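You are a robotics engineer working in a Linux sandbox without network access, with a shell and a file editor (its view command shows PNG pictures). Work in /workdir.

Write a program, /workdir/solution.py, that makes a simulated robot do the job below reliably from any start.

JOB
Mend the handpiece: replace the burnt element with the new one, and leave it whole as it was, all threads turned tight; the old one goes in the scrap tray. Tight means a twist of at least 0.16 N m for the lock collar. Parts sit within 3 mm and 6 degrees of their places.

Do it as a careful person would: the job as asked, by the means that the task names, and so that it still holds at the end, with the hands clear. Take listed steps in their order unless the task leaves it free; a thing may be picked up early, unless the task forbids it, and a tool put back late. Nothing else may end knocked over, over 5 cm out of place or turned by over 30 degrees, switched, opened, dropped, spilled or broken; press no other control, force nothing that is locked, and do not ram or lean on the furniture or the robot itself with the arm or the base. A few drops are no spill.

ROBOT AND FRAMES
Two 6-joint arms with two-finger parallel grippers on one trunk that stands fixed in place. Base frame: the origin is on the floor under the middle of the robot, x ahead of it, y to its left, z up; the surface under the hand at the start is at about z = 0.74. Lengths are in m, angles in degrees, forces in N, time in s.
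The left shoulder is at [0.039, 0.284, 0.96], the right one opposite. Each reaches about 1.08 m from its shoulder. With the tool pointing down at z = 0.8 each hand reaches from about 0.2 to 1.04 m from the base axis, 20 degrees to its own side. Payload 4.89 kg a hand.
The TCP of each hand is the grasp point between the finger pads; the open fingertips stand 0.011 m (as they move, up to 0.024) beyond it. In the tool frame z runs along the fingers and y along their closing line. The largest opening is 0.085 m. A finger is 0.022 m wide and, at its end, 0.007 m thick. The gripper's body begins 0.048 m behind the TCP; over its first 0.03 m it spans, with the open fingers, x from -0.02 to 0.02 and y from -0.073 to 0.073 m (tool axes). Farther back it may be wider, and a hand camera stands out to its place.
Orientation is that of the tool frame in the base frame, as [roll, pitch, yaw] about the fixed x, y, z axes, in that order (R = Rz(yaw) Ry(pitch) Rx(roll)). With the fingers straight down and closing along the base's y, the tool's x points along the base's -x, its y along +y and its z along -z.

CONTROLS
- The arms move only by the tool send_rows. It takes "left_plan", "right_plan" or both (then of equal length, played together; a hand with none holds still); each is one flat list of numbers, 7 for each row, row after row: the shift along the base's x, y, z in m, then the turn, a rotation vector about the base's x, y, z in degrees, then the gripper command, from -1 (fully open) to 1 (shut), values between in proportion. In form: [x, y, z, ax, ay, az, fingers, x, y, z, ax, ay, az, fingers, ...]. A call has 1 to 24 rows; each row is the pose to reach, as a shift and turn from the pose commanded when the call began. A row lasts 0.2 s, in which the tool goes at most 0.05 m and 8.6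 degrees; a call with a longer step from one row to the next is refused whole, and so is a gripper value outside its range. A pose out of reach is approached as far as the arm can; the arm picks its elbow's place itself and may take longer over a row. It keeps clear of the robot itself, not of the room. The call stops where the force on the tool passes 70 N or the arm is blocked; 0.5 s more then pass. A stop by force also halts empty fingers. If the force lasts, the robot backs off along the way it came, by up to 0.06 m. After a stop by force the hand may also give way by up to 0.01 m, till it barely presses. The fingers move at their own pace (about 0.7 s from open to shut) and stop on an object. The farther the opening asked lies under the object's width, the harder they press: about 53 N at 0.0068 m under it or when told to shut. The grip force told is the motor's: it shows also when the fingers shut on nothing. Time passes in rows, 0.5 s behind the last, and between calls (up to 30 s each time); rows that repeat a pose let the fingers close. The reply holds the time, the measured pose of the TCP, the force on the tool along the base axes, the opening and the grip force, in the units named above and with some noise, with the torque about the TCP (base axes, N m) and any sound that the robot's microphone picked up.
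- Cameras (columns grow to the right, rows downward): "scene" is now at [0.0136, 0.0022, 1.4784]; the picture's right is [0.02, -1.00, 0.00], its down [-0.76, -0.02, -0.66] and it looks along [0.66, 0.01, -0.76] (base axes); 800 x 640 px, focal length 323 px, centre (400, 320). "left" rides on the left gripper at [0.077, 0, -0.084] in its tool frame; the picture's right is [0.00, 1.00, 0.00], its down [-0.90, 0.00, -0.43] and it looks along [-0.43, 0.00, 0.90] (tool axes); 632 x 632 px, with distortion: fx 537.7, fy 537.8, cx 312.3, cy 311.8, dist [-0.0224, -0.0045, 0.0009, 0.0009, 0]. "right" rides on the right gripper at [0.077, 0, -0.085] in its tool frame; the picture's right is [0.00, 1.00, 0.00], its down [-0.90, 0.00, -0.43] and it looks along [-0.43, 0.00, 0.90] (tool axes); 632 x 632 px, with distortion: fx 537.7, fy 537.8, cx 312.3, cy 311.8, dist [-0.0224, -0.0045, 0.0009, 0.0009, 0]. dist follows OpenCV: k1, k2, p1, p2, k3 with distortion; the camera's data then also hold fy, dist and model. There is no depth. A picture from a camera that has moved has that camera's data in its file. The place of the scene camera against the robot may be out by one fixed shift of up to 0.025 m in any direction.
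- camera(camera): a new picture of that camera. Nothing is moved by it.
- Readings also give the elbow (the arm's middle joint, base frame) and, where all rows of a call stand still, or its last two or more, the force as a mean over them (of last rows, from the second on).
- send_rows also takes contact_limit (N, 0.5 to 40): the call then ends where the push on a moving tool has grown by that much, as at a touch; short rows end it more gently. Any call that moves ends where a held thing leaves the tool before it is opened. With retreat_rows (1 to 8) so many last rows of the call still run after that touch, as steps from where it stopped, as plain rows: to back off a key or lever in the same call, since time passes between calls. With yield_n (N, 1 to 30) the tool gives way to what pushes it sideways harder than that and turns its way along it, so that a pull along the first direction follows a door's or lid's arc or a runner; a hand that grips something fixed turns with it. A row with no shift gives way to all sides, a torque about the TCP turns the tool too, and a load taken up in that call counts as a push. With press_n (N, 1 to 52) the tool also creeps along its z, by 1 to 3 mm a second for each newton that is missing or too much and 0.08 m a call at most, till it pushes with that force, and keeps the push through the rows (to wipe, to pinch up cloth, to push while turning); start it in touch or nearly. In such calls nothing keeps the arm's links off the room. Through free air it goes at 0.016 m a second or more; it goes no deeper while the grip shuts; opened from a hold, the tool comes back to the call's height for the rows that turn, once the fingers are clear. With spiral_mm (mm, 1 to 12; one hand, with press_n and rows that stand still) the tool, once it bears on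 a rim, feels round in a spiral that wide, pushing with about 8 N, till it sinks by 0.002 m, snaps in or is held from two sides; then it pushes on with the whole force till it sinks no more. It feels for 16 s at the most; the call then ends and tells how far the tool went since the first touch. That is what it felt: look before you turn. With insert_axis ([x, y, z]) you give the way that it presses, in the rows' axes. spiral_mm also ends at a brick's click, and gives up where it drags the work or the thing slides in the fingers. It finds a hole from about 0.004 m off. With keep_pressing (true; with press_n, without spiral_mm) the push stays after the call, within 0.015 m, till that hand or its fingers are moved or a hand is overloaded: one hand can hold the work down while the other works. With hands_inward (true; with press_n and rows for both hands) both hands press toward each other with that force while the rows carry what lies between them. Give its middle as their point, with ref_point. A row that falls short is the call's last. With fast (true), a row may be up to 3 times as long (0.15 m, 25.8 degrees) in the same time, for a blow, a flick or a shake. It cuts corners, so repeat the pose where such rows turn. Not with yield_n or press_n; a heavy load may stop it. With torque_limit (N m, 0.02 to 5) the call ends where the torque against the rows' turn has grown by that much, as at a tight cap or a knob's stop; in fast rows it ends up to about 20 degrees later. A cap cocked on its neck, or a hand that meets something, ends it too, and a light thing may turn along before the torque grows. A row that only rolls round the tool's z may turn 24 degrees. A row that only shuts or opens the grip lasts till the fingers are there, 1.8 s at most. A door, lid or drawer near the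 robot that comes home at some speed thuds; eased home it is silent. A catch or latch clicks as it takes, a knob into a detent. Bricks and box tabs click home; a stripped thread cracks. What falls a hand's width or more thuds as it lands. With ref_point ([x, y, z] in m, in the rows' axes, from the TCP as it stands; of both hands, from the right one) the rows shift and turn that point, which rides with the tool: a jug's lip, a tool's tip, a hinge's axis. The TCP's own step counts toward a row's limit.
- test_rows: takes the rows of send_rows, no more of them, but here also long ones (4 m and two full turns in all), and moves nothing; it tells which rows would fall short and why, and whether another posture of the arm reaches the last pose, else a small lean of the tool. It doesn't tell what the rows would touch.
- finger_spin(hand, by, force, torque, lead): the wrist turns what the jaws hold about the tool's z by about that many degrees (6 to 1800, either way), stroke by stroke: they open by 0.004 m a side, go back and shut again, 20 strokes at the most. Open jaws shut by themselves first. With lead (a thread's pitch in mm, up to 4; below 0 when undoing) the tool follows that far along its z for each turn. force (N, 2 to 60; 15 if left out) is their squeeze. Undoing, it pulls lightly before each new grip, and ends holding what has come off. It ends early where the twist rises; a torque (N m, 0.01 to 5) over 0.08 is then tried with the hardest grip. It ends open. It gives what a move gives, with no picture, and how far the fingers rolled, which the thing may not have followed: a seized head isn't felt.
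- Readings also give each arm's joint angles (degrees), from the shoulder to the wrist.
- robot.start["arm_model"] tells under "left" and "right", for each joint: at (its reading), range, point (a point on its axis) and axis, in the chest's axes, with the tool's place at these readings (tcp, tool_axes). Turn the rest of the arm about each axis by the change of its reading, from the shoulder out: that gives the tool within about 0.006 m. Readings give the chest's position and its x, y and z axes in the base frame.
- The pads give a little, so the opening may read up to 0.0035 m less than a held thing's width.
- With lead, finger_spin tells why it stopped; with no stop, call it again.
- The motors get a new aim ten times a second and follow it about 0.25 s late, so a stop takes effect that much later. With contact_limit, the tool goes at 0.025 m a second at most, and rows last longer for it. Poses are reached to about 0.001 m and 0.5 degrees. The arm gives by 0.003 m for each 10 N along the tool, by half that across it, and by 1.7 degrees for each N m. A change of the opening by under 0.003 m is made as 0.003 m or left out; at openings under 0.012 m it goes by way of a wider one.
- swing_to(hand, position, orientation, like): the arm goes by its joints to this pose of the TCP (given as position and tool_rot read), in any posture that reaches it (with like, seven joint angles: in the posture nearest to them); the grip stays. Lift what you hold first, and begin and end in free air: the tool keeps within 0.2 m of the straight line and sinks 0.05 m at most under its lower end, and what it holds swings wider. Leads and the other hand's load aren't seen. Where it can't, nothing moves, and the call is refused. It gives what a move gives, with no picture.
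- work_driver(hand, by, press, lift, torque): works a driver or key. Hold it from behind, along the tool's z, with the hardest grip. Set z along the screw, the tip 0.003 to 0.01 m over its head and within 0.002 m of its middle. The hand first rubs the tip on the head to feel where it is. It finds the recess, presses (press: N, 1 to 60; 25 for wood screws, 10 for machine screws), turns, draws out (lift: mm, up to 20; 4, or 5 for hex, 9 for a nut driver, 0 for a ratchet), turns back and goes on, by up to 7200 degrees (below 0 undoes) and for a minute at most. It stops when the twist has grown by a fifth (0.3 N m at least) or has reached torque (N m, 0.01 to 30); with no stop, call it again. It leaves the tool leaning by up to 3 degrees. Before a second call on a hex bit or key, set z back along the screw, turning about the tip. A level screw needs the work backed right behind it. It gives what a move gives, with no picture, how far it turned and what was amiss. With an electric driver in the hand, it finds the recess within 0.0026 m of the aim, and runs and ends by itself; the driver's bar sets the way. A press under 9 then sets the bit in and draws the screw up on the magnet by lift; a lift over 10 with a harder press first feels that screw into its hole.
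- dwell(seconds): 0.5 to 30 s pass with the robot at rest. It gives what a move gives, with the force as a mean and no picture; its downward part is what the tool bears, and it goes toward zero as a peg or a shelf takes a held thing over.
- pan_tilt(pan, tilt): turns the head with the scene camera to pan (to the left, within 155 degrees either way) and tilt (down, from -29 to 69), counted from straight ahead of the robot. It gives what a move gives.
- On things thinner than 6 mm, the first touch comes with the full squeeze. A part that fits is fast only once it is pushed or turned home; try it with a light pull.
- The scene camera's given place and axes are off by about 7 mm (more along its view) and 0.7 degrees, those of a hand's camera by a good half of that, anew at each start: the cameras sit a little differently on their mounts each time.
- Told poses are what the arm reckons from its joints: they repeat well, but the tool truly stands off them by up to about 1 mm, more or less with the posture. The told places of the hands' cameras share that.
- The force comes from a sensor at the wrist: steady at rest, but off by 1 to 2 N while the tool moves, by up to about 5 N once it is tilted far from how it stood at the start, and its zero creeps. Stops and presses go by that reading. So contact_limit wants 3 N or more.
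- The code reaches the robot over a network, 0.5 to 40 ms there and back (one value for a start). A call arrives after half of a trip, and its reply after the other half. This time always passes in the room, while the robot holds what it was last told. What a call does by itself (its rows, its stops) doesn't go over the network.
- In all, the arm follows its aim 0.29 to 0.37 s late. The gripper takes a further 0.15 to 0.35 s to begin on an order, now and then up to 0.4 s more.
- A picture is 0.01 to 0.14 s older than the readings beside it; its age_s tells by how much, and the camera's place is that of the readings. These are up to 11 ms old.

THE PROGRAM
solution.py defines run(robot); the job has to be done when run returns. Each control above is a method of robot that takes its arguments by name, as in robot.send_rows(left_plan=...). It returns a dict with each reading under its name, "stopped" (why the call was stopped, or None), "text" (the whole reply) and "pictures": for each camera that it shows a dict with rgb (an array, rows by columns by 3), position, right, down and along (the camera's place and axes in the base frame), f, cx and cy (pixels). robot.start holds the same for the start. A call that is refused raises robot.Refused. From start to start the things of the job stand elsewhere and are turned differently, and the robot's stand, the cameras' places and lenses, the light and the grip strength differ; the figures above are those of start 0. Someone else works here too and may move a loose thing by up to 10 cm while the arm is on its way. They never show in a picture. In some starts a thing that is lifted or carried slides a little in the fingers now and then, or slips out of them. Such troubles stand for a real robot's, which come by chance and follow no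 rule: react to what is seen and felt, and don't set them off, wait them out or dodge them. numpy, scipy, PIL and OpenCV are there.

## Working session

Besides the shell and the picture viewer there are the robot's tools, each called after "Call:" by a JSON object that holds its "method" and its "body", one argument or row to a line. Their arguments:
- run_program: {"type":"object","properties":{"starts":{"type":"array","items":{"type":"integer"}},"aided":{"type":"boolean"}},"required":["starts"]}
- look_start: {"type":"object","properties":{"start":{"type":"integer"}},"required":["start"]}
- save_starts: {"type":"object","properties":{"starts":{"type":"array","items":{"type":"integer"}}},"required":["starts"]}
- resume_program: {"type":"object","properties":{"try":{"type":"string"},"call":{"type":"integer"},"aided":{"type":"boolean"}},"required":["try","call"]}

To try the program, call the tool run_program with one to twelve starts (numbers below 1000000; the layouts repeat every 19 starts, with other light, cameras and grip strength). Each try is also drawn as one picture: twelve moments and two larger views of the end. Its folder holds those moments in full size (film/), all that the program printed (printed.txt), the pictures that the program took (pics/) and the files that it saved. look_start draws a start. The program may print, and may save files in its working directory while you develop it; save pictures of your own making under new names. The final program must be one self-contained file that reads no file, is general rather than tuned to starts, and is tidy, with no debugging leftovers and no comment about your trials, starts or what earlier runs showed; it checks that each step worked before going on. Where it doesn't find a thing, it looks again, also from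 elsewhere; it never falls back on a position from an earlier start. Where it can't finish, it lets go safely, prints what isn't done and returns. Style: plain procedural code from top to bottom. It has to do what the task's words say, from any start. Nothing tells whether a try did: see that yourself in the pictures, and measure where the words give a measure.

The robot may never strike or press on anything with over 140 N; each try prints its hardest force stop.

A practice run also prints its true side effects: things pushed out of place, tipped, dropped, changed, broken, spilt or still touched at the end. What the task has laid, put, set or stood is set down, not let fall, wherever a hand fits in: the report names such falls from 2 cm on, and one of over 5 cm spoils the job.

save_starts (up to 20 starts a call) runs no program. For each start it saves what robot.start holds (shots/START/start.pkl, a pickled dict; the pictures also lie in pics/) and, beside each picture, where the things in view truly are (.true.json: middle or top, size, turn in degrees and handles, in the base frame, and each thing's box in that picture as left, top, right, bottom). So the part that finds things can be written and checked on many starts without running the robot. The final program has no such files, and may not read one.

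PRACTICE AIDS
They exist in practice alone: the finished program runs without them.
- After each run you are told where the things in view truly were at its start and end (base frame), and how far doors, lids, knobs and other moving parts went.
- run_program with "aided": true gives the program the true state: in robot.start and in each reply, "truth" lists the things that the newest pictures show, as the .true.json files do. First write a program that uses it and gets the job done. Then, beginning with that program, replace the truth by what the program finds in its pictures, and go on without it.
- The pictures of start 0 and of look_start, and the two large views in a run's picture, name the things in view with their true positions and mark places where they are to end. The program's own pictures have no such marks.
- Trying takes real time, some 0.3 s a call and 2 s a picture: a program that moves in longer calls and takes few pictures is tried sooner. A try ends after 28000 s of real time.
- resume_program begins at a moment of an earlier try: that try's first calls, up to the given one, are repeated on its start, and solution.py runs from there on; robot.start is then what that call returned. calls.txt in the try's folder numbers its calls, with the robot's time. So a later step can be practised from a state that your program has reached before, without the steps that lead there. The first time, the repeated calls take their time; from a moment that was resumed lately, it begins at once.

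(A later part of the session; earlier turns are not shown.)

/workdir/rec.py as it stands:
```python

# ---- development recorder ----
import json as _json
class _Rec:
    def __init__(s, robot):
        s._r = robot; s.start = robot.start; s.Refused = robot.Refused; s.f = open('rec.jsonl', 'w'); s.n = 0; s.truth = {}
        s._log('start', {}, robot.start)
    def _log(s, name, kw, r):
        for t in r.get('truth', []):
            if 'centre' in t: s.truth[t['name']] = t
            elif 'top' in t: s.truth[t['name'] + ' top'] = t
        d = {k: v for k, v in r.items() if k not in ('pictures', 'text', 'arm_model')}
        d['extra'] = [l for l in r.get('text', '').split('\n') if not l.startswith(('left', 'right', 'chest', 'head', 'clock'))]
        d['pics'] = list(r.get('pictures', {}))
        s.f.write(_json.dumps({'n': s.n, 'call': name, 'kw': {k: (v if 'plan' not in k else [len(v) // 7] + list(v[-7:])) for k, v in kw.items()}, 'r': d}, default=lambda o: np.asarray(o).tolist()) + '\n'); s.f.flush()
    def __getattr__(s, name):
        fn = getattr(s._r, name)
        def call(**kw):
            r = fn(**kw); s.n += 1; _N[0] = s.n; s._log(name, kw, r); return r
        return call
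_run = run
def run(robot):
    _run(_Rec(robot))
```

```bash
cd /workdir && ls && wc -l src/*.py && cat mk.sh dev.py off.py
```

```text
__pycache__
ana.py
cal.pkl
dev.py
e.py
ev.py
lib0.py
mk.sh
mont.py
off.py
old
pics
rec.py
runs
shots
snd.py
solution.py
src
start0
t1.py
t2.py
t3.py
t4.py
t5.py
t6.py
t7.py
v
x1.py
   62 src/a_head.py
  348 src/b_vision.py
  159 src/c_motion.py
  261 src/d_find.py
  208 src/e_handle.py
  293 src/f_task.py
 1331 total
#!/bin/bash
cd /workdir
if [ "$1" = final ]; then cat src/*.py | grep -v '^ *note(' > solution.py; else cat src/*.py dev.py $2 rec.py > solution.py; fi
python -m py_compile solution.py; python -m pyflakes solution.py 2>/dev/null; wc -l solution.py

_LOG = open('log.txt', 'w')
np.set_printoptions(precision=2, suppress=True, linewidth=200)
def note(*a):
    print(_N[0], *[round(x, 3) if isinstance(x, (float, np.floating)) else x for x in a], file=_LOG); _LOG.flush()
_N = [0]
import glob,json,cv2,numpy as np
from scipy.spatial.transform import Rotation
for f in sorted(glob.glob('/workdir/src/*.py')): exec(compile(open(f).read(),f,'exec'))
def views_of(run,cam='right',lazy=False):
    L=[json.loads(l) for l in open(f'runs/{run}/rec.jsonl')]
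    files=sorted(glob.glob(f'runs/{run}/pics/*_{cam}.png'),key=lambda f:int(f.split('/')[-1].split('_')[0]))
    n=sum(1 for c in L[1:] if cam in c['r']['pics']); files=files[-n:]
    out=[]
    for c in L:
        if 'right_position' in c['r']: r=c['r']
        if c['n'] and cam in c['r']['pics']:
            f=files[len(out)]; p=json.load(open(f[:-4]+'.json')); p['rgb']=cv2.imread(f)[:,:,::-1]
            v=make_view(p,np.array(r[cam+'_position']),Rotation.from_euler('xyz',r[cam+'_tool_rot'],degrees=True).as_matrix(),r[cam+'_opening']) if cam!='scene' else make_view(p)
            v['n']=c['n']; v['file']=f; v['grip']=r['right_finger_force']; v['truth']={t['name']:t for t in c['r'].get('truth',[]) if 'centre' in t}
            out.append(v)
    return out
def draw(v,mount,shape,foot,frame,size=500,pad=25):
    _,px,_=outline_in(v,mount,shape,foot,frame,2.0)
    im=cv2.imread(v['file'])
    if not len(px): return cv2.resize(im,(size,size))
    c=(px.min(0)+px.max(0))/2; h=(px.max(0)-px.min(0)).max()/2+pad; s=size/2/h
    M=np.array([[-s,0,size/2+s*c[0]],[0,-s,size/2+s*c[1]]])
    im=cv2.warpAffine(im,M,(size,size),flags=cv2.INTER_CUBIC); im=(255*(im/255)**0.7).astype(np.uint8)
    for p in px@M[:,:2].T+M[:,2]: cv2.circle(im,tuple(int(round(x*4)) for x in p),3,(255,0,255),-1,cv2.LINE_AA,2)
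    return im
def sheet(out,ims,cols=4):
    ims=list(ims)
    while len(ims)%cols: ims.append(ims[0]*0)
    cv2.imwrite(out,np.vstack([np.hstack(ims[i:i+cols]) for i in range(0,len(ims),cols)]))
np.set_printoptions(precision=2,suppress=True,linewidth=200)
from types import SimpleNamespace
def note(*a): pass
def job_of(run):
    l=[l for l in open(f'runs/{run}/log.txt') if 'calibrated' in l][-1]; m,b=[np.array(eval('['+x)) for x in l.split('[')[1:]]
    return SimpleNamespace(mount=m,base=b,middle=b,grid=level_grid(b+[-0.04,0,0],0.34,0.46,CELL),loose={},fitted=["burnt element"]+ORDER[1:])
```

```bash
cd /workdir && cat src/a_head.py src/b_vision.py
```

```text
"""Mends the hot air handpiece: takes it apart, swaps the burnt element for the new one and rebuilds it.

The right hand does all the work. Its camera finds the parts by fitting their outlines to the pictures' edges;
heights and seats are checked by touch.
"""

from types import SimpleNamespace

import cv2
import numpy as np
from scipy.optimize import least_squares
from scipy.spatial import ConvexHull
from scipy.spatial.transform import Rotation

MM = 0.001
UP = np.array([0.0, 0.0, 1.0])
LEVEL = np.eye(3)
TABLE_HEIGHT = 0.74
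TRAY_FLOOR = 0.004
ARM_BASE = np.array([0.06, -0.42, 0.96])
WIDEST = 0.085  # the largest opening of the fingers
PALM = 0.048  # from the TCP back to the gripper's body
STEEPEST = 62  # the largest tilt of the hand, in degrees
STROKE = 300  # how far the collar is turned in one grip, in degrees
STROKE_RISE = 0.0025 * STROKE / 360
TIGHT = 0.25  # the twist put on the collar, in N m
CELL = 0.0025  # the grain of the map of the bench

# Round parts in mm above their foot. Cones: (low, high, lower radius, upper radius). Rims: (height, radius).
ELEMENT = {"cones": [(0, 14, 8, 8), (14, 70, 6.6, 6.6)], "rims": [(0, 8), (14, 8), (70, 6.6)]}
SHAPES = {
    "handle": {"cones": [(62, 88, 17.2, 17.2), (88, 99, 17, 19.2), (99, 114, 19.2, 19.2), (114, 124, 15.4, 15.4)],
               "rims": [(62, 17.2), (88, 17.2), (114, 19.2), (124, 15.4), (124, 8.4)]},
    "burnt element": ELEMENT,
    "new element": ELEMENT,
    "sleeve": {"cones": [(0, 50, 9.55, 9.55)], "rims": [(0, 9.55), (0, 8.35), (50, 9.55), (50, 8.35)]},
    "ring": {"cones": [(0, 12, 9.55, 9.55)], "rims": [(0, 9.55), (0, 7.15), (12, 9.55), (12, 7.15)]},
    "barrel": {"cones": [(0, 2, 14.5, 14.5), (2, 76, 11.4, 11.4)],
               "rims": [(0, 14.5), (0, 10.2), (2, 14.5), (2, 11.4), (76, 11.4), (76, 10.2)]},
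    "collar": {"cones": [(0, 19, 20.7, 20.7)], "rims": [(0, 20.7), (0, 16), (19, 20.7), (19, 13.7)]},
    "nozzle": {"cones": [(0, 14, 13.1, 13.1), (14, 24, 13.1, 4.15), (24, 40, 4.15, 4.15)],
               "rims": [(0, 13.1), (0, 11.8), (14, 13.1), (24, 4.15), (40, 4.15), (40, 3.3)]},
}

# In m. seat: the foot's height over the table when fitted; hold: the TCP's height over the foot when gripped;
# squeeze: how far under its width the jaws are closed; proud: how far over its seat it may stop when put on.
HEATER = dict(seat=0.114, length=0.070, width=0.0132, hold=0.061, squeeze=0.010, proud=0.004)
PARTS = {
    "burnt element": HEATER,
    "new element": HEATER,
    "sleeve": dict(seat=0.124, length=0.050, width=0.0192, hold=0.046, squeeze=0.004, proud=0.002),
    "ring": dict(seat=0.174, length=0.012, width=0.0192, hold=0.0255, squeeze=0.004, proud=0.005),
    "barrel": dict(seat=0.124, length=0.076, width=0.0228, hold=0.066, squeeze=0.006, proud=0.006),
    "collar": dict(seat=0.116, length=0.019, width=0.0412, hold=0.031, squeeze=0.012, proud=0.012),
    "nozzle": dict(seat=0.188, length=0.040, width=0.0268, hold=0.025, squeeze=0.010, proud=0.010),
}
ORDER = ["new element", "sleeve", "ring", "barrel", "collar", "nozzle"]
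EITHER_WAY_UP = ("sleeve", "ring")


class Trouble(Exception):
    """A step did not work."""


# ---------------------------------------------------------------- geometry

def unit(v):
    return np.asarray(v, float) / np.linalg.norm(v)


def angle_between(a, b):
    return float(np.degrees(np.arccos(np.clip(unit(a) @ unit(b), -1, 1))))


def turn_about(axis, degrees):
    return Rotation.from_rotvec(unit(axis) * np.radians(degrees)).as_matrix()


def frame_along(axis):
    """Three unit axes as columns, the third being the given one."""
    first = unit(np.cross([0, 1, 0] if abs(axis[2]) > 0.7 else UP, axis))
    return np.column_stack([first, np.cross(axis, first), axis])


def tip_length(opening):
    """How far the fingertips stand beyond the TCP."""
    return float(np.interp(opening, [0, 0.025, 0.042, 0.06, 0.085], [0.024, 0.0237, 0.0222, 0.019, 0.011]))


def tool_frame(yaw, tilt=0.0):
    """Fingers down and camera toward the robot, then tilted forward about the closing line and turned by yaw."""
    return turn_about(UP, yaw) @ turn_about([0, 1, 0], -tilt) @ np.diag([-1.0, 1.0, -1.0])


def yaw_of(tool):
    """The yaw of a tool frame, within the range that the wrist covers."""
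    return (np.degrees(np.arctan2(-tool[0, 1], tool[1, 1])) + 150) % 360 - 150


def turn_between(first, second):
    return Rotation.from_matrix(second @ first.T).as_rotvec()


def level_grid(centre, half_x, half_y, step):
    x, y = np.meshgrid(np.arange(-half_x, half_x, step), np.arange(-half_y, half_y, step), indexing="ij")
    return centre + np.stack([x, y, 0 * x], -1)


def level_distance(points, point):
    return np.linalg.norm((points - point)[..., :2], axis=-1)


def at_height(point, height):
    return np.append(point[:2], height)


def peak_of(grid, values):
    return grid.reshape(-1, 3)[values.argmax()]


def radius_of(name):
    return max(radius for _, radius in SHAPES[name]["rims"]) * MM


def extent_of(name, foot, axis):
    """The heights of a part's lowest and highest points."""
    slant = np.hypot(axis[0], axis[1])
    heights = [foot[2] + (z * axis[2] + side * r * slant) * MM for z, r in SHAPES[name]["rims"] for side in (1, -1)]
    return min(heights), max(heights)


def rest_poses(name):
    """The ways in which a part can rest on a level surface, each as its axis and the height of its foot."""
    hull = ConvexHull([(side * r, z) for z, r in SHAPES[name]["rims"] for side in (1, -1)])
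    return [(turn_about(UP, heading) @ [outward, 0, -along], -offset * MM)
            for outward, along, offset in hull.equations if outward > -0.01
            for heading in (range(0, 360, 6) if outward > 0.01 else [0])]


def stacked(names):
    """The shape of the handle with these parts in their places."""
    cones, rims = list(SHAPES["handle"]["cones"]), list(SHAPES["handle"]["rims"])
    for name in names:
        seat = PARTS[name]["seat"] / MM
        cones += [(z0 + seat, z1 + seat, r0, r1) for z0, z1, r0, r1 in SHAPES[name]["cones"]]
        rims += [(z + seat, r) for z, r in SHAPES[name]["rims"]]
    return {"cones": cones, "rims": rims}


# ---------------------------------------------------------------- pictures

def make_view(picture, tcp=None, tool=None, opening=None):
    """A picture with its camera, and with the hand's pose if it rides on the hand."""
    rgb = np.asarray(picture["rgb"], np.float32)
    return {"rgb": cv2.GaussianBlur(rgb, (0, 0), 0.8),
            "eye": np.array(picture["position"], float),
            "axes": np.column_stack([picture["right"], picture["down"], picture["along"]]),
            "focal": np.array([picture["f"], picture.get("fy", picture["f"])]),
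            "centre": np.array([picture["cx"], picture["cy"]]),
            "dist": picture.get("dist", np.zeros(5)),
            "tcp": tcp, "tool": tool, "opening": opening}


def halved(view):
    """The view at half its size, for coarse searches."""
    small = {key: value for key, value in view.items() if key != "edges"}
    small.update(rgb=view["rgb"][::2, ::2].copy(), focal=view["focal"] / 2, centre=view["centre"] / 2)
    return small


def camera_pose(view, mount):
    """The camera's place and axes, corrected by the error of its mount (shift, rotation vector)."""
    return view["eye"] + view["axes"] @ mount[:3], view["axes"] @ Rotation.from_rotvec(mount[3:]).as_matrix()


def project(view, mount, points):
    eye, axes = camera_pose(view, mount)
    local = (points - eye) @ axes
    depth = np.maximum(local[..., 2], 1e-3)
    x, y = np.clip(local[..., 0] / depth, -1.8, 1.8), np.clip(local[..., 1] / depth, -1.8, 1.8)
    k1, k2, p1, p2, k3 = view["dist"]
    rr = np.minimum(x * x + y * y, 1.5)
    radial = 1 + rr * (k1 + rr * (k2 + rr * k3))
    bent = np.stack([x * radial + 2 * p1 * x * y + p2 * (rr + 2 * x * x),
                     y * radial + 2 * p2 * x * y + p1 * (rr + 2 * y * y)], -1)
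    return bent * view["focal"] + view["centre"]


def in_sight(view, mount, points):
    """Which points lie inside the picture and not behind the fingers."""
    pixels = project(view, mount, points)
    rows, columns = view["rgb"].shape[:2]
    seen = (pixels > 3).all(-1) & (pixels < [columns - 4, rows - 4]).all(-1)
    if view["tcp"] is None:
        return seen
    start = (points - view["tcp"]) @ view["tool"]
    ray = (camera_pose(view, mount)[0] - view["tcp"]) @ view["tool"] - start + 1e-9
    inner, tip = view["opening"] / 2 - 0.0004, tip_length(view["opening"]) + 0.001
    for side in (1, -1):
        for half_width, outer, end in ((0.012, 0.016, tip), (0.021, 0.05, tip - 0.036)):
            a = (np.array([-half_width, side * inner, -0.08]) - start) / ray
            b = (np.array([half_width, side * (inner + outer), end]) - start) / ray
            seen &= np.maximum(np.minimum(a, b).max(-1), 0) > np.maximum(a, b).min(-1)
    return seen


def sample(image, pixels):
    """The image's values at these pixels (any array of column, row pairs)."""
    grid = pixels.reshape(pixels.shape[0], -1, 2).astype(np.float32)
    values = cv2.remap(image, grid, None, cv2.INTER_LINEAR, borderMode=cv2.BORDER_REPLICATE)
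    return values.reshape(pixels.shape[:-1] + image.shape[2:])


# ---------------------------------------------------------------- fitting round parts to pictures

def hidden_by(cones, points, eye):
    """Which points the solid hides from the eye (all in the solid's own frame)."""
    ray = eye - points
    ray[:, 2] += 1e-9
    hidden = np.zeros(len(points), bool)
    for z0, z1, r0, r1 in cones:
        slope = (r1 - r0) / (z1 - z0)
        a, b = (z0 + 0.05 - points[:, 2]) / ray[:, 2], (z1 - 0.05 - points[:, 2]) / ray[:, 2]
        enter, leave = np.maximum(np.minimum(a, b), 0), np.minimum(np.maximum(a, b), 1)
        radius, growth = r0 - 0.05 + slope * (points[:, 2] - z0), slope * ray[:, 2]
        qa = (ray[:, :2] ** 2).sum(1) - growth ** 2
        qb = (ray[:, :2] * points[:, :2]).sum(1) - radius * growth
        qc = (points[:, :2] ** 2).sum(1) - radius ** 2
        for t in (enter, leave, np.clip(-qb / (qa + 1e-9), enter, leave)):
            hidden |= (enter < leave) & (qa * t * t + 2 * qb * t + qc < 0)
    return hidden


def outline(shape, eye, spacing=1.2):
    """Points and directions of the edges of a round shape as seen from the eye, in the shape's frame."""
    eye = eye / MM
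    distance, bearing = np.hypot(eye[0], eye[1]) + 1e-9, np.arctan2(eye[1], eye[0])
    points, directions = [], []
    for z, r in shape["rims"]:
        a = bearing + np.linspace(0, 2 * np.pi, int(2 * np.pi * r / spacing), endpoint=False)
        points.append(np.column_stack([r * np.cos(a), r * np.sin(a), z + 0 * a]))
        directions.append(np.column_stack([-np.sin(a), np.cos(a), 0 * a]))
    for z0, z1, r0, r1 in shape["cones"]:
        grazing = (r0 + (r1 - r0) / (z1 - z0) * (eye[2] - z0)) / distance
        count = int((z1 - z0) / spacing)
        if abs(grazing) < 1 and count:
            for a in bearing + np.arccos(grazing) * np.array([1, -1]):
                low = np.array([r0 * np.cos(a), r0 * np.sin(a), z0])
                high = np.array([r1 * np.cos(a), r1 * np.sin(a), z1])
                points.append(low + np.outer((np.arange(count) + 0.5) / count, high - low))
                directions.append(np.tile(unit(high - low), (count, 1)))
    points, directions = np.vstack(points), np.vstack(directions)
    seen = ~hidden_by(shape["cones"] + shape.get("covers", []), points, eye)
    return points[seen] * MM, directions[seen]


def outline_in(view, mount, shape, foot, frame, spacing=1.2):
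    """The edge points that a view shows: in the shape's frame, as pixels, and their normals in the picture."""
    local, directions = outline(shape, (camera_pose(view, mount)[0] - foot) @ frame, spacing)
    points = foot + local @ frame.T
    seen = in_sight(view, mount, points)
    pixels = project(view, mount, points[seen])
    along = project(view, mount, points[seen] + 1e-4 * directions[seen] @ frame.T) - pixels
    along /= np.linalg.norm(along, axis=1, keepdims=True) + 1e-12
    return local[seen], pixels, along[:, ::-1] * [1, -1]


def nearest_edges(view, pixels, normals, reach):
    """For each pixel the offset along its normal of the best edge within reach, and that edge's contrast."""
    steps = np.arange(-reach - 1, reach + 1.01, 0.5)
    line = pixels[:, None] + steps[:, None] * normals[:, None]
    along = (normals[:, ::-1] * [1, -1])[:, None]
    colour = sum(sample(view["rgb"], line + k * along) for k in (-1.5, 0, 1.5)) / 3
    contrast = np.linalg.norm(colour[:, 2:] - colour[:, :-2], axis=2)
    contrast /= np.sqrt((colour.mean((1, 2))[:, None] + 20) / 150)
    left, middle, right = contrast[:, :-2], contrast[:, 1:-1], contrast[:, 2:]
    merit = np.sqrt(middle) * (middle >= left) * (middle >= right) * np.exp(-(steps[2:-2] / reach) ** 2)
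    row, best = np.arange(len(pixels)), merit.argmax(1)
    left, middle, right = left[row, best], middle[row, best], right[row, best]
    between = np.clip(0.25 * (right - left) / (2 * middle - left - right + 1e-6), -0.25, 0.25)
    return steps[2:-2][best] + between, middle * (merit[row, best] > 0)


def fit(views, shape, posed, spread, reaches=(6, 4, 2.5, 2)):
    """Adjusts some numbers until the shape's edges lie on those of the pictures.

    posed(numbers) gives the shape's foot and frame and the camera's mount; spread tells how far each number
    is likely to be from zero. Returns the numbers and the share of the outline that met an edge.
    """
    spread = np.array(spread, float)
    numbers, share = np.zeros(len(spread)), 0.0
    for reach in reaches:
        foot, frame, mount = posed(numbers)
        matches = []
        for view in views:
            local, pixels, normals = outline_in(view, mount, shape, foot, frame)
            if len(local):
                offset, contrast = nearest_edges(view, pixels, normals, reach)
                matches.append((view, local, normals, (pixels * normals).sum(1) + offset, contrast))
        if not matches:
            return numbers, 0.0

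        def misses(trial):
            foot, frame, mount = posed(trial)
            return np.concatenate([(project(view, mount, foot + local @ frame.T) * normals).sum(1) - edge
                                   for view, local, normals, edge, _ in matches])

        trust = np.clip((np.concatenate([match[4] for match in matches]) - 2.5) / 6, 0, 1)
        for _ in range(4):
            miss = misses(numbers)
            slopes = np.column_stack([(misses(numbers + step) - miss) / 1e-3 for step in np.diag(spread) * 1e-3])
            weighted = slopes.T * (trust / (1 + (miss / (0.25 * reach)) ** 2) ** 2)
            numbers -= spread * np.linalg.solve(weighted @ slopes + np.eye(len(spread)),
                                                weighted @ miss + numbers / spread)
        share = float(np.mean(np.minimum(2 * trust, 1) * (np.abs(misses(numbers)) < 1.0)))
    return numbers, share


def edge_maps(view):
    """For eight directions, how clearly an edge runs across that direction near each pixel (0 to 1)."""
    if "edges" not in view:
        rgb = cv2.GaussianBlur(view["rgb"], (0, 0), 0.7)
        scale = 0.25 / np.sqrt((rgb.mean(2) + 20) / 150)
        gx, gy = cv2.Sobel(rgb, cv2.CV_32F, 1, 0), cv2.Sobel(rgb, cv2.CV_32F, 0, 1)
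        xx, xy, yy = (gx * gx).sum(2), (gx * gy).sum(2), (gy * gy).sum(2)
        contrast, direction = np.sqrt(xx + yy) * scale, np.arctan2(2 * xy, xx - yy) / 2
        crest = contrast / (cv2.dilate(contrast, np.ones((5, 5))) + 1e-6)
        strength = np.clip((contrast - 2) / 6, 0, 1) * crest ** 2
        maps = [strength * np.cos(direction - k * np.pi / 8) ** 8 for k in range(8)]
        view["edges"] = np.stack([cv2.GaussianBlur(cv2.dilate(m, np.ones((3, 3))), (0, 0), 1) for m in maps])
    return view["edges"]


def scan(views, mount, shape, foot, frame, reach, step=0.001):
    """Slides the shape level around a place. Returns the best match with the pictures' edges and its foot."""
    tiles = int(np.ceil(reach / 0.016))
    half = reach / tiles
    line = np.arange(-half, half + step / 2, step)
    shifts = np.array([[x, y, 0] for x in line for y in line])
    best = (0.0, foot)
    for i in range(tiles):
        for j in range(tiles):
            centre = foot + [(2 * i + 1) * half - reach, (2 * j + 1) * half - reach, 0]
            total, count = np.zeros(len(shifts)), 10
            for view in views:
                local, pixels, normals = outline_in(view, mount, shape, centre, frame, 2.0)
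                if not len(local):
                    continue
                maps = edge_maps(view)
                middle = centre + frame @ local.mean(0)
                moved = project(view, mount, middle + shifts) - project(view, mount, middle)
                columns = np.clip(np.rint(pixels[:, 0] + moved[:, :1]).astype(int), 0, maps.shape[2] - 1)
                rows = np.clip(np.rint(pixels[:, 1] + moved[:, 1:]).astype(int), 0, maps.shape[1] - 1)
                ways = np.rint(np.arctan2(normals[:, 1], normals[:, 0]) * 8 / np.pi).astype(int) % 8
                total += (maps[ways, rows, columns] - 0.5 * maps[(ways + 4) % 8, rows, columns]).sum(1)
                count += len(local)
            if total.max() / count > best[0]:
                best = (total.max() / count, centre + shifts[total.argmax()])
    return best


def solve_mount(views, shape, foot):
    """The error of the hand camera's mount and the shape's place, from views all round it.

    Returns the mount, the shape's foot and the share of its outline that met an edge.
    """
    plain = np.zeros(6)
    marks = np.array([[0.015, 0, 0.13], [-0.015, 0, 0.13], [0, 0.01, 0.21], [0, -0.01, 0.21]])
    seen = []
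    for view in views:
        place = max((scan([view], plain, shape, foot + lift * UP, LEVEL, 0.016) for lift in (-0.005, 0, 0.005)),
                    key=lambda found: found[0])[1]
        shift, _ = fit([view], shape, lambda x: (place + x, LEVEL, plain), [0.003] * 3)
        seen.append(project(view, plain, place + shift + marks))
    spread = np.array([0.01, 0.01, 0.002] + [0.004] * 3 + [0.008] * 3)

    def misses(x):
        errors = [project(view, x[3:], foot + x[:3] + marks) - pixels for view, pixels in zip(views, seen)]
        return np.concatenate([np.ravel(errors), x / spread])

    rough = least_squares(misses, np.zeros(9), x_scale=spread, loss="soft_l1").x
    fine, share = fit(views, shape, lambda x: (foot + (rough + x)[:3], LEVEL, (rough + x)[3:]), spread,
                      (4, 3, 2, 2, 1.5))
    return (rough + fine)[3:], foot + (rough + fine)[:3], share


def settle(views, mount, name, foot, axis, doubt):
    """Fits a loose part from a near pose whose height is known to within doubt. Returns share, foot and axis."""
    frame, half = frame_along(axis), PARTS[name]["length"] / 2
    spread = [0.003, 0.003, doubt] + [1e-6 if abs(axis[2]) > 0.995 else 0.1] * 2

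    def posed(x):
        turned = frame @ Rotation.from_rotvec([x[3], x[4], 0]).as_matrix()
        return foot + x[:3] + half * (axis - turned[:, 2]), turned, mount

    numbers, share = fit(views, SHAPES[name], posed, spread, (5, 3, 2, 2))
    found, turned, _ = posed(numbers)
    return share, found, turned[:, 2]


def best_pose(views, mount, name, spot):
    """Tries every way in which a part may rest near a spot of the table. Returns share, foot and axis."""
    coarse, guesses = [halved(view) for view in views], []
    for support in (0.002, 0.014):
        for axis, height in rest_poses(name):
            foot = at_height(spot - axis * PARTS[name]["length"] / 2, spot[2] + support + height)
            guesses.append(scan(coarse, mount, SHAPES[name], foot, frame_along(axis), 0.03, 0.0015) + (axis,))
    guesses.sort(key=lambda guess: -guess[0])
    return max((settle(views, mount, name, foot, axis, 0.004) for _, foot, axis in guesses[:8]),
               key=lambda found: found[0])
```

```bash
cd /workdir && cat src/c_motion.py src/d_find.py
```

```text
# ---------------------------------------------------------------- moving the hand

def take_in(job, reply):
    """Keeps a reply's readings, and counts by their sounds the push fits that are not home."""
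    heard = reply.get("heard") or ""
    job.open_fits += heard.count("pop") - heard.count("snap")
    if "right_position" in reply:
        job.reading = reply
    return reply


def hand_pose(job):
    return (np.array(job.reading["right_position"]),
            Rotation.from_euler("xyz", job.reading["right_tool_rot"], degrees=True).as_matrix())


def hand_height(job):
    return job.reading["right_position"][2]


def upward_force(job):
    return job.reading["right_force"][2]


def stack_top(job):
    return job.base[2] + max(height for height, _ in stacked(job.fitted)["rims"]) * MM


def check_grip(job):
    """Makes sure that the fingers still press on something as wide as the part that they should hold."""
    if job.reading["right_finger_force"] < 4 or abs(job.reading["right_opening"] - PARTS[job.held]["width"]) > 0.003:
        job.lost, job.held = job.held, None
        raise Trouble(f"the {job.lost} is not in the fingers")


def rows_for(job, path):
    """The rows that take the right hand through these poses."""
    rows, last = [], np.zeros(3)
    for position, tool in path:
        turn = np.degrees(turn_between(job.tool, tool))
        last = turn - 360 * unit(turn) if np.linalg.norm(turn - last) > 181 else turn
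        rows += [*(position - job.aim), *last, 1 - 2 * job.gap / WIDEST]
    return [float(value) for value in rows]


def send(job, path, **limits):
    """Runs the right hand through these poses, keeping track of the commanded one. Tells whether a limit ended it."""
    stopped = take_in(job, job.robot.send_rows(right_plan=rows_for(job, path), **limits))["stopped"]
    job.aim, job.tool = hand_pose(job) if stopped else path[-1]
    if job.held:
        check_grip(job)
    if stopped and not limits:
        raise Trouble(f"the arm was {stopped}")
    return bool(stopped)


def poses_between(start, end, count):
    """Poses on the straight way; the turn about the vertical never passes the wrist's limit."""
    swing = yaw_of(end[1]) - yaw_of(start[1])
    lean = turn_between(start[1], turn_about(UP, -swing) @ end[1])
    return [(start[0] + share * (end[0] - start[0]),
             turn_about(UP, share * swing) @ Rotation.from_rotvec(share * lean).as_matrix() @ start[1])
            for share in np.arange(1, count + 1) / count]


def move(job, position, tool=None, step=0.03):
    """Moves straight through free air and checks that the hand got there."""
    tool = job.tool if tool is None else tool
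    for _ in range(3):
        sliver = poses_between((job.aim, job.tool), (position, tool), 20)[0][1]
        degrees = 20 * np.degrees(np.linalg.norm(turn_between(job.tool, sliver)))
        count = int(max(np.linalg.norm(position - job.aim) / step, degrees / 8)) + 1
        path = poses_between((job.aim, job.tool), (position, tool), count)
        for first in range(0, count, 20):
            stretch = path[first:first + 20]
            send(job, stretch + stretch[-1:])
        reached, turned = hand_pose(job)
        error = turn_between(tool, turned)
        if np.linalg.norm(reached - position) < 0.0018 and np.linalg.norm(error) < 0.015:
            job.aim = position + 0.3 * (reached - position)
            job.tool = Rotation.from_rotvec(0.3 * error).as_matrix() @ tool
            return
        job.aim, job.tool = reached, turned
    raise Trouble("the hand can't get to its place")


def nudge(job, rise):
    """Shifts the aim up or down, whether or not the hand is free to follow."""
    send(job, [(job.aim + rise * UP, job.tool)] * 3)


def roll(job, degrees, rise=0.0, step=20, **limits):
    """Turns the hand about its own axis, anticlockwise as seen from above."""
    count = int(abs(degrees) / step) + 1
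    return send(job, [(job.aim + share * rise * UP, job.tool @ turn_about(UP, -share * degrees))
                      for share in np.minimum(np.arange(1, count + 2) / count, 1)], **limits)


def lower(job, height, limit=3.5, step=0.0015):
    """Goes straight down to this height, or until something is touched. Tells whether something was."""
    while job.aim[2] > height + 1e-6:
        depth = min(job.aim[2] - height, 22 * step)
        path = poses_between((job.aim, job.tool), (job.aim - depth * UP, job.tool), int(depth / step) + 1)
        if send(job, path + path[-1:], contact_limit=limit):
            return True
    return False


def set_gap(job, gap):
    job.gap = gap
    send(job, [(job.aim, job.tool)] * 6)


def route(job, position, tool):
    """The corners of a way up, across and down on which the hand and its load pass over the handpiece."""
    hang = max(tip_length(0), job.foot_in_hand[2] if job.held else 0)
    if max(job.tool[2, 2], tool[2, 2]) > -0.9:
        hang = 0.09
    height = stack_top(job) + 0.025 + hang
    corners = [(at_height(job.aim, height), job.tool)] if job.aim[2] < height - 0.003 else []
    corners.append((at_height(position, max(height, position[2])), tool))
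    return corners + [(position, tool)] * bool(position[2] < height)


def travel(job, position, tool):
    for corner in route(job, position, tool):
        move(job, *corner)


def within_reach(job, position, tool):
    path = [(job.aim, job.tool)]
    for corner in route(job, position, tool):
        path += poses_between(path[-1], corner, 6)
    return "every row is in reach" in take_in(job, job.robot.test_rows(right_plan=rows_for(job, path[1:])))["text"]


def snapshot(job):
    picture = take_in(job, job.robot.camera(camera="right"))["pictures"]["right"]
    return make_view(picture, *hand_pose(job), job.reading["right_opening"])


def look_from(job, position, tool):
    """Takes a picture with the open hand in this pose, or as near to it as the arm reaches."""
    job.gap = WIDEST
    for _ in range(10):
        if within_reach(job, position, tool):
            travel(job, position, tool)
            return snapshot(job)
        position = position + 0.025 * unit((ARM_BASE - position) * [1, 1, 0])
    raise Trouble("the hand can't get to where it should look")


def clear_left_arm(job):
    shift = np.array([0.38, 0.55, 1.2]) - job.reading["left_position"]
    count = int(np.linalg.norm(shift) / 0.04) + 1
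    rows = [float(value) for k in range(1, count + 1) for value in (*(shift * k / count), 0, 0, 0, -1)]
    take_in(job, job.robot.send_rows(left_plan=rows))


# ---------------------------------------------------------------- finding the handpiece

def holder_candidates(job):
    """Places where the head camera sees something of the holder's size and dark green, best first."""
    view = make_view(take_in(job, job.robot.camera(camera="scene"))["pictures"]["scene"])
    grid = level_grid(np.array([0.6, 0, TABLE_HEIGHT + 0.015]), 0.3, 0.5, 0.004)
    colour = sample(view["rgb"], project(view, np.zeros(6), grid)) + 5
    red, green, blue = (colour / np.median(colour, (0, 1))).transpose(2, 0, 1)
    dark_green = (abs(green / red - 1.45) < 0.22) & (abs(blue / red - 1.7) < 0.35) & (red < 0.6)
    cover = cv2.blur(dark_green.astype(np.float32), (31, 31), borderType=cv2.BORDER_CONSTANT)
    places = []
    while cover.max() > 0.35 and len(places) < 2:
        places.append(at_height(peak_of(grid, cover), TABLE_HEIGHT))
        cover[level_distance(grid, places[-1]) < 0.13] = 0
    return places


def feel_top(job):
    """Touches the top of the handpiece with the shut fingers. Tells how much higher it is than it should be."""
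    expected = stack_top(job) + tip_length(0)
    travel(job, at_height(job.base, expected + 0.025), tool_frame(0))
    set_gap(job, 0)
    if not lower(job, expected + 0.007):
        lower(job, expected - 0.008, 3, 0.0008)
    return hand_height(job) - expected


def measure_handpiece(job, guess):
    """Looks at the handpiece from all round, to find both its axis and how the camera sits on the hand."""
    shape = stacked(job.fitted)
    views = [look_from(job, guess + 0.36 * UP, tool_frame(0))]
    score, foot = scan(views, job.mount, shape, guess, LEVEL, 0.048)
    note("scan", score, foot)
    if score < 0.2:
        return False
    for yaw, tilt, ahead in ((-90, 0, 0), (0, 0, 0), (0, 20, -0.03), (90, 0, 0), (180, 0, 0)):
        views.append(look_from(job, foot + [ahead, 0, 0.28], tool_frame(yaw, tilt)))
    mount, foot, share = solve_mount(views, shape, foot)
    note("mount", mount * 1e3, foot * 1e3, share)
    if share < 0.45:
        return False
    job.mount, job.base = mount, foot
    error = feel_top(job)
    note("felt", error * 1e3)
    if abs(error) > 0.005:
        return False
    job.base = foot + error * UP
    job.mount[:3] += error * UP @ views[0]["axes"]
    note("calibrated", job.mount.tolist(), job.base.tolist())
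    return True


def find_handpiece(job):
    clear_left_arm(job)
    for pan, tilt in ((0, 49), (20, 55), (-20, 55)):
        take_in(job, job.robot.pan_tilt(pan=pan, tilt=tilt))
        if any(measure_handpiece(job, guess) for guess in holder_candidates(job)):
            return
        travel(job, np.array([0.42, -0.4, 1.2]), tool_frame(0))
    raise Trouble("the handpiece is not to be seen")


def follow_handpiece(job):
    """Looks at the handpiece from two sides and follows it if it has been shifted. Returns the two views."""
    for _ in range(3):
        over = at_height(job.base, stack_top(job) + 0.05)
        views = [look_from(job, over, tool_frame(yaw)) for yaw in (90, 0)]
        handle = dict(stacked(job.fitted[4:5] if job.sound > 4 else []), covers=stacked(job.fitted)["cones"])
        _, foot = scan(views, job.mount, stacked(job.fitted), job.base, LEVEL, 0.012, 0.0005)
        shift, share = fit(views, handle, lambda x: (foot + [*x, 0], LEVEL, job.mount), [0.003] * 2, (4, 3, 2))
        note("follow", len(job.fitted), (foot + [*shift, 0] - job.base) * 1e3, share)
        if share > 0.35:
            if level_distance(foot + [*shift, 0], job.base) > 0.0007:
                job.base = foot + [*shift, 0]
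            return views
        views = [look_from(job, job.base + [-0.05, aside, 0.38], tool_frame(0)) for aside in (-0.05, 0.05)]
        _, job.base = scan(views, job.mount, stacked(job.fitted), job.base, LEVEL, 0.13, 0.0015)
    raise Trouble("the handpiece is no longer to be seen")


def top_part_offset(job, views):
    """How far the last part on the handpiece is from its seat; None if the views don't show it."""
    name = job.fitted[-1]
    seat = job.base + PARTS[name]["seat"] * UP
    best, offset = 0.3, None
    for lift in np.arange(0, 0.013, 0.002):
        height = (PARTS[name]["seat"] + lift) / MM
        covers = [(z0 - height, z1 - height, r0, r1) for z0, z1, r0, r1 in stacked(job.fitted[:-1])["cones"]]
        shift, share = fit(views, dict(SHAPES[name], covers=covers),
                           lambda x: (seat + lift * UP + x, LEVEL, job.mount), [0.001] * 3, (4, 3, 2))
        if share > best:
            best, offset = share, shift + lift * UP
    note("offset", name, best, None if offset is None else offset * 1e3)
    return offset


# ---------------------------------------------------------------- the bench and the loose parts

def survey(job):
    """Pictures of the bench round the holder, always from the same poses."""
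    return [look_from(job, job.middle + [ahead, aside, height], tool_frame(0, tilt))
            for ahead, height, tilt, sides in ((-0.1, 0.33, -20, (0.2, 0, -0.2)), (0.04, 0.31, 0, (-0.17, 0, 0.17)))
            for aside in sides]


def bench_colours(job, views, height):
    """For each view the colours, relative to the table's, of the map's cells at this height; nan where unseen."""
    grid, layers = job.grid + height * UP, []
    for view in views:
        colour = sample(view["rgb"], project(view, job.mount, grid)) + 5
        colour[~in_sight(view, job.mount, grid)] = np.nan
        ratios = colour / (np.array(layers) if layers else 1)
        layers.append(colour / np.nanmedian(ratios.reshape(-1, 3), 0))
    return np.array(layers)


def from_above(job, views, layers):
    """Joins the views' layers to one map, each cell as the nearest camera sees it."""
    away = np.array([level_distance(job.grid, view["eye"]) for view in views]) + np.isnan(layers)
    return np.take_along_axis(layers, away.argmin(0)[None], 0)[0]


def morph(image, operation, size):
    """Grows, shrinks, opens or closes a map with a disc of this size (m)."""
    cells = int(size / CELL) | 1
    disc = cv2.getStructuringElement(cv2.MORPH_ELLIPSE, (cells, cells))
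    return cv2.morphologyEx(image.astype(np.float32), operation, disc)


def largest_patch(mask):
    _, labels = cv2.connectedComponents(mask.astype(np.uint8), connectivity=4)
    return labels == 1 + np.bincount(labels.ravel(), minlength=2)[1:].argmax()


def peaks(job, strength, least, count):
    """The places of a map's highest peaks."""
    strength, places = cv2.GaussianBlur(strength.astype(np.float32), (0, 0), 2), []
    while strength.max() > least and len(places) < count:
        places.append(peak_of(job.grid, strength))
        note("peak", places[-1] * 1e3, strength.max())
        strength[level_distance(job.grid, places[-1]) < 0.035] = 0
    return places


def map_bench(job, views):
    """Notes where the table is bare, and about how high the things on it are."""
    layers = bench_colours(job, views, 0)
    logs = np.log(np.nan_to_num(layers, nan=1))
    steps = np.array([morph(layer, cv2.MORPH_GRADIENT, 0.008).max(2) for layer in logs]) + 0 * layers[..., 0]
    red, green, blue, step = (from_above(job, views, layer) for layer in (*layers.transpose(3, 0, 1, 2), steps))
    plain = (abs(green / red - 1) < 0.07) & (abs(blue / red - 1) < 0.2) & (red > 0.45) & (step < 0.25)
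    job.bare = largest_patch(morph(plain, cv2.MORPH_OPEN, 0.02))
    paper = morph((blue > 1.3 * red) & (green < 1.25 * red) & (red > 0.55), cv2.MORPH_CLOSE, 0.012)
    leaflet = morph(morph(paper, cv2.MORPH_OPEN, 0.04), cv2.MORPH_DILATE, 0.03)
    job.relief = np.maximum(0.014 * ~job.bare, 0.27 * leaflet)


def find_tray(job, views):
    """The red scrap tray: the middle of its floor, and how far inside its rim each cell of the map lies."""
    red, green, blue = bench_colours(job, views, 0.028).transpose(3, 0, 1, 2)
    patch = largest_patch(from_above(job, views, np.minimum(red / green / 1.5, red / blue / 1.1)) > 1)
    if not 0.008 < patch.sum() * CELL ** 2 < 0.02:
        raise Trouble("the scrap tray is not to be seen")
    corners = cv2.boxPoints(cv2.minAreaRect(cv2.findNonZero(patch.astype(np.uint8))))
    box = cv2.fillConvexPoly(np.zeros(patch.shape, np.uint8), np.rint(corners).astype(np.int32), 1)
    job.tray = job.grid[box > 0].mean(0) + TRAY_FLOOR * UP
    job.inside_tray = cv2.distanceTransform(box, cv2.DIST_L2, 5) * CELL
    note("tray", job.tray * 1e3, patch.sum() * CELL ** 2)


def close_views(job, spot):
    """Three pictures from around a place on the bench."""
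    height = job.base[2] + 0.115
    if level_distance(spot, job.base) < 0.135:
        height = stack_top(job) + 0.03
    return [look_from(job, at_height(spot, height), tool_frame(yaw)) for yaw in (120, -110, 0)]


def spot_part(job, views, name, foot, axis):
    """Looks for a part at or near this pose, and notes its true pose if it is there."""
    _, foot = scan(views, job.mount, SHAPES[name], foot, frame_along(axis), 0.012, 0.0007)
    share, foot, axis = settle(views, job.mount, name, foot, axis, 0.0002 if axis[2] > 0.995 else 0.002)
    note("spot", name, share, foot * 1e3, axis)
    if share > 0.38:
        job.loose[name] = (foot, axis)
    return share > 0.38


def middle_of(job, name):
    foot, axis = job.loose[name]
    return foot + axis * PARTS[name]["length"] / 2


def find_spare(job, views):
    """Finds the new element by its small white top."""
    blue = bench_colours(job, views, TRAY_FLOOR + PARTS["new element"]["length"])[..., 2]
    white = np.where(np.isfinite(blue).sum(0) > 1, np.nan_to_num(blue, nan=9).min(0), 1)
    for spot in peaks(job, morph(np.maximum(white, 1), cv2.MORPH_TOPHAT, 0.03), 0.05, 4):
        if spot_part(job, close_views(job, spot), "new element", spot + TRAY_FLOOR * UP, UP):
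            return
    raise Trouble("the new element is not to be seen")


def look_over_bench(job):
    job.middle = job.base + [0.02, 0.03, 0] * np.array(job.troubles % 2)
    job.grid = level_grid(job.base + [-0.04, 0, 0], 0.34, 0.46, CELL)
    views = survey(job)
    map_bench(job, views)
    find_tray(job, views)
    find_spare(job, views)
    job.reference = (views, list(job.loose.items()))


def changes(job, views, known):
    """A map of how much the bench has changed since the last survey, leaving out the parts in known places."""
    old_views, old_parts = job.reference
    solids = [(SHAPES[name], *pose) for name, pose in old_parts + known] + [(stacked(ORDER), job.base, UP)]
    total, count = 0, 0
    for view, old, new in zip(views, bench_colours(job, old_views, 0.012), bench_colours(job, views, 0.012)):
        seen = morph(np.isfinite(old + new).all(2), cv2.MORPH_ERODE, 0.012) > 0
        for shape, foot, axis in solids:
            frame = frame_along(axis)
            cones = [(z0 - 5, z1 + 5, r0 + 5, r1 + 5) for z0, z1, r0, r1 in shape["cones"]]
            seen[seen] = ~hidden_by(cones, (job.grid[seen] + 0.012 * UP - foot) @ frame / MM,
                                    (camera_pose(view, job.mount)[0] - foot) @ frame / MM)
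        old, new = np.log(np.nan_to_num(old, nan=1)), np.log(np.nan_to_num(new, nan=1))
        beyond = np.maximum(new - morph(old, cv2.MORPH_DILATE, 0.008), morph(old, cv2.MORPH_ERODE, 0.008) - new)
        total, count = total + seen * np.clip((beyond.max(2) - 0.06) / 0.25, 0, 1), count + seen
    return total / np.maximum(count, 1.5)


def take_stock(job):
    """Surveys the bench again and finds the parts that aren't where they were. Returns those that it can't find."""
    views = survey(job)
    find_tray(job, views)
    missing = [name for name in PARTS if name not in job.fitted
               and (name == job.lost or name not in job.loose or not spot_part(job, views, name, *job.loose[name]))]
    changed = changes(job, views, [(name, pose) for name, pose in job.loose.items() if name not in missing])
    spots = []
    for peak in peaks(job, changed, 0.08, 4 + len(missing)):
        weight = changed ** 2 * (level_distance(job.grid, peak) < 0.05)
        spots.append(np.average(job.grid.reshape(-1, 3), 0, weight.ravel()))
    spots += [at_height(middle_of(job, name), job.base[2]) for name in missing if name in job.loose]
    shares = {name: 0.0 for name in missing}
    for spot in spots:
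        sought = [name for name in missing if shares[name] < 0.6]
        others = [name for name in job.loose if name not in sought]
        if sought and all(level_distance(middle_of(job, name), spot) > 0.015 for name in others):
            close = close_views(job, spot)
            name, share, foot, axis = max(((name, *best_pose(close, job.mount, name, spot)) for name in sought),
                                          key=lambda found: found[1])
            note("found", name, share, foot * 1e3, axis, spot * 1e3)
            if share > max(0.38, shares[name]) and all(level_distance(job.loose[other][0], foot) > 0.012
                                                       for other in others):
                shares[name], job.loose[name] = share, (foot, axis)
    missing = [name for name in missing if not shares[name]]
    if not missing:
        job.reference = (views, list(job.loose.items()))
    return missing
```

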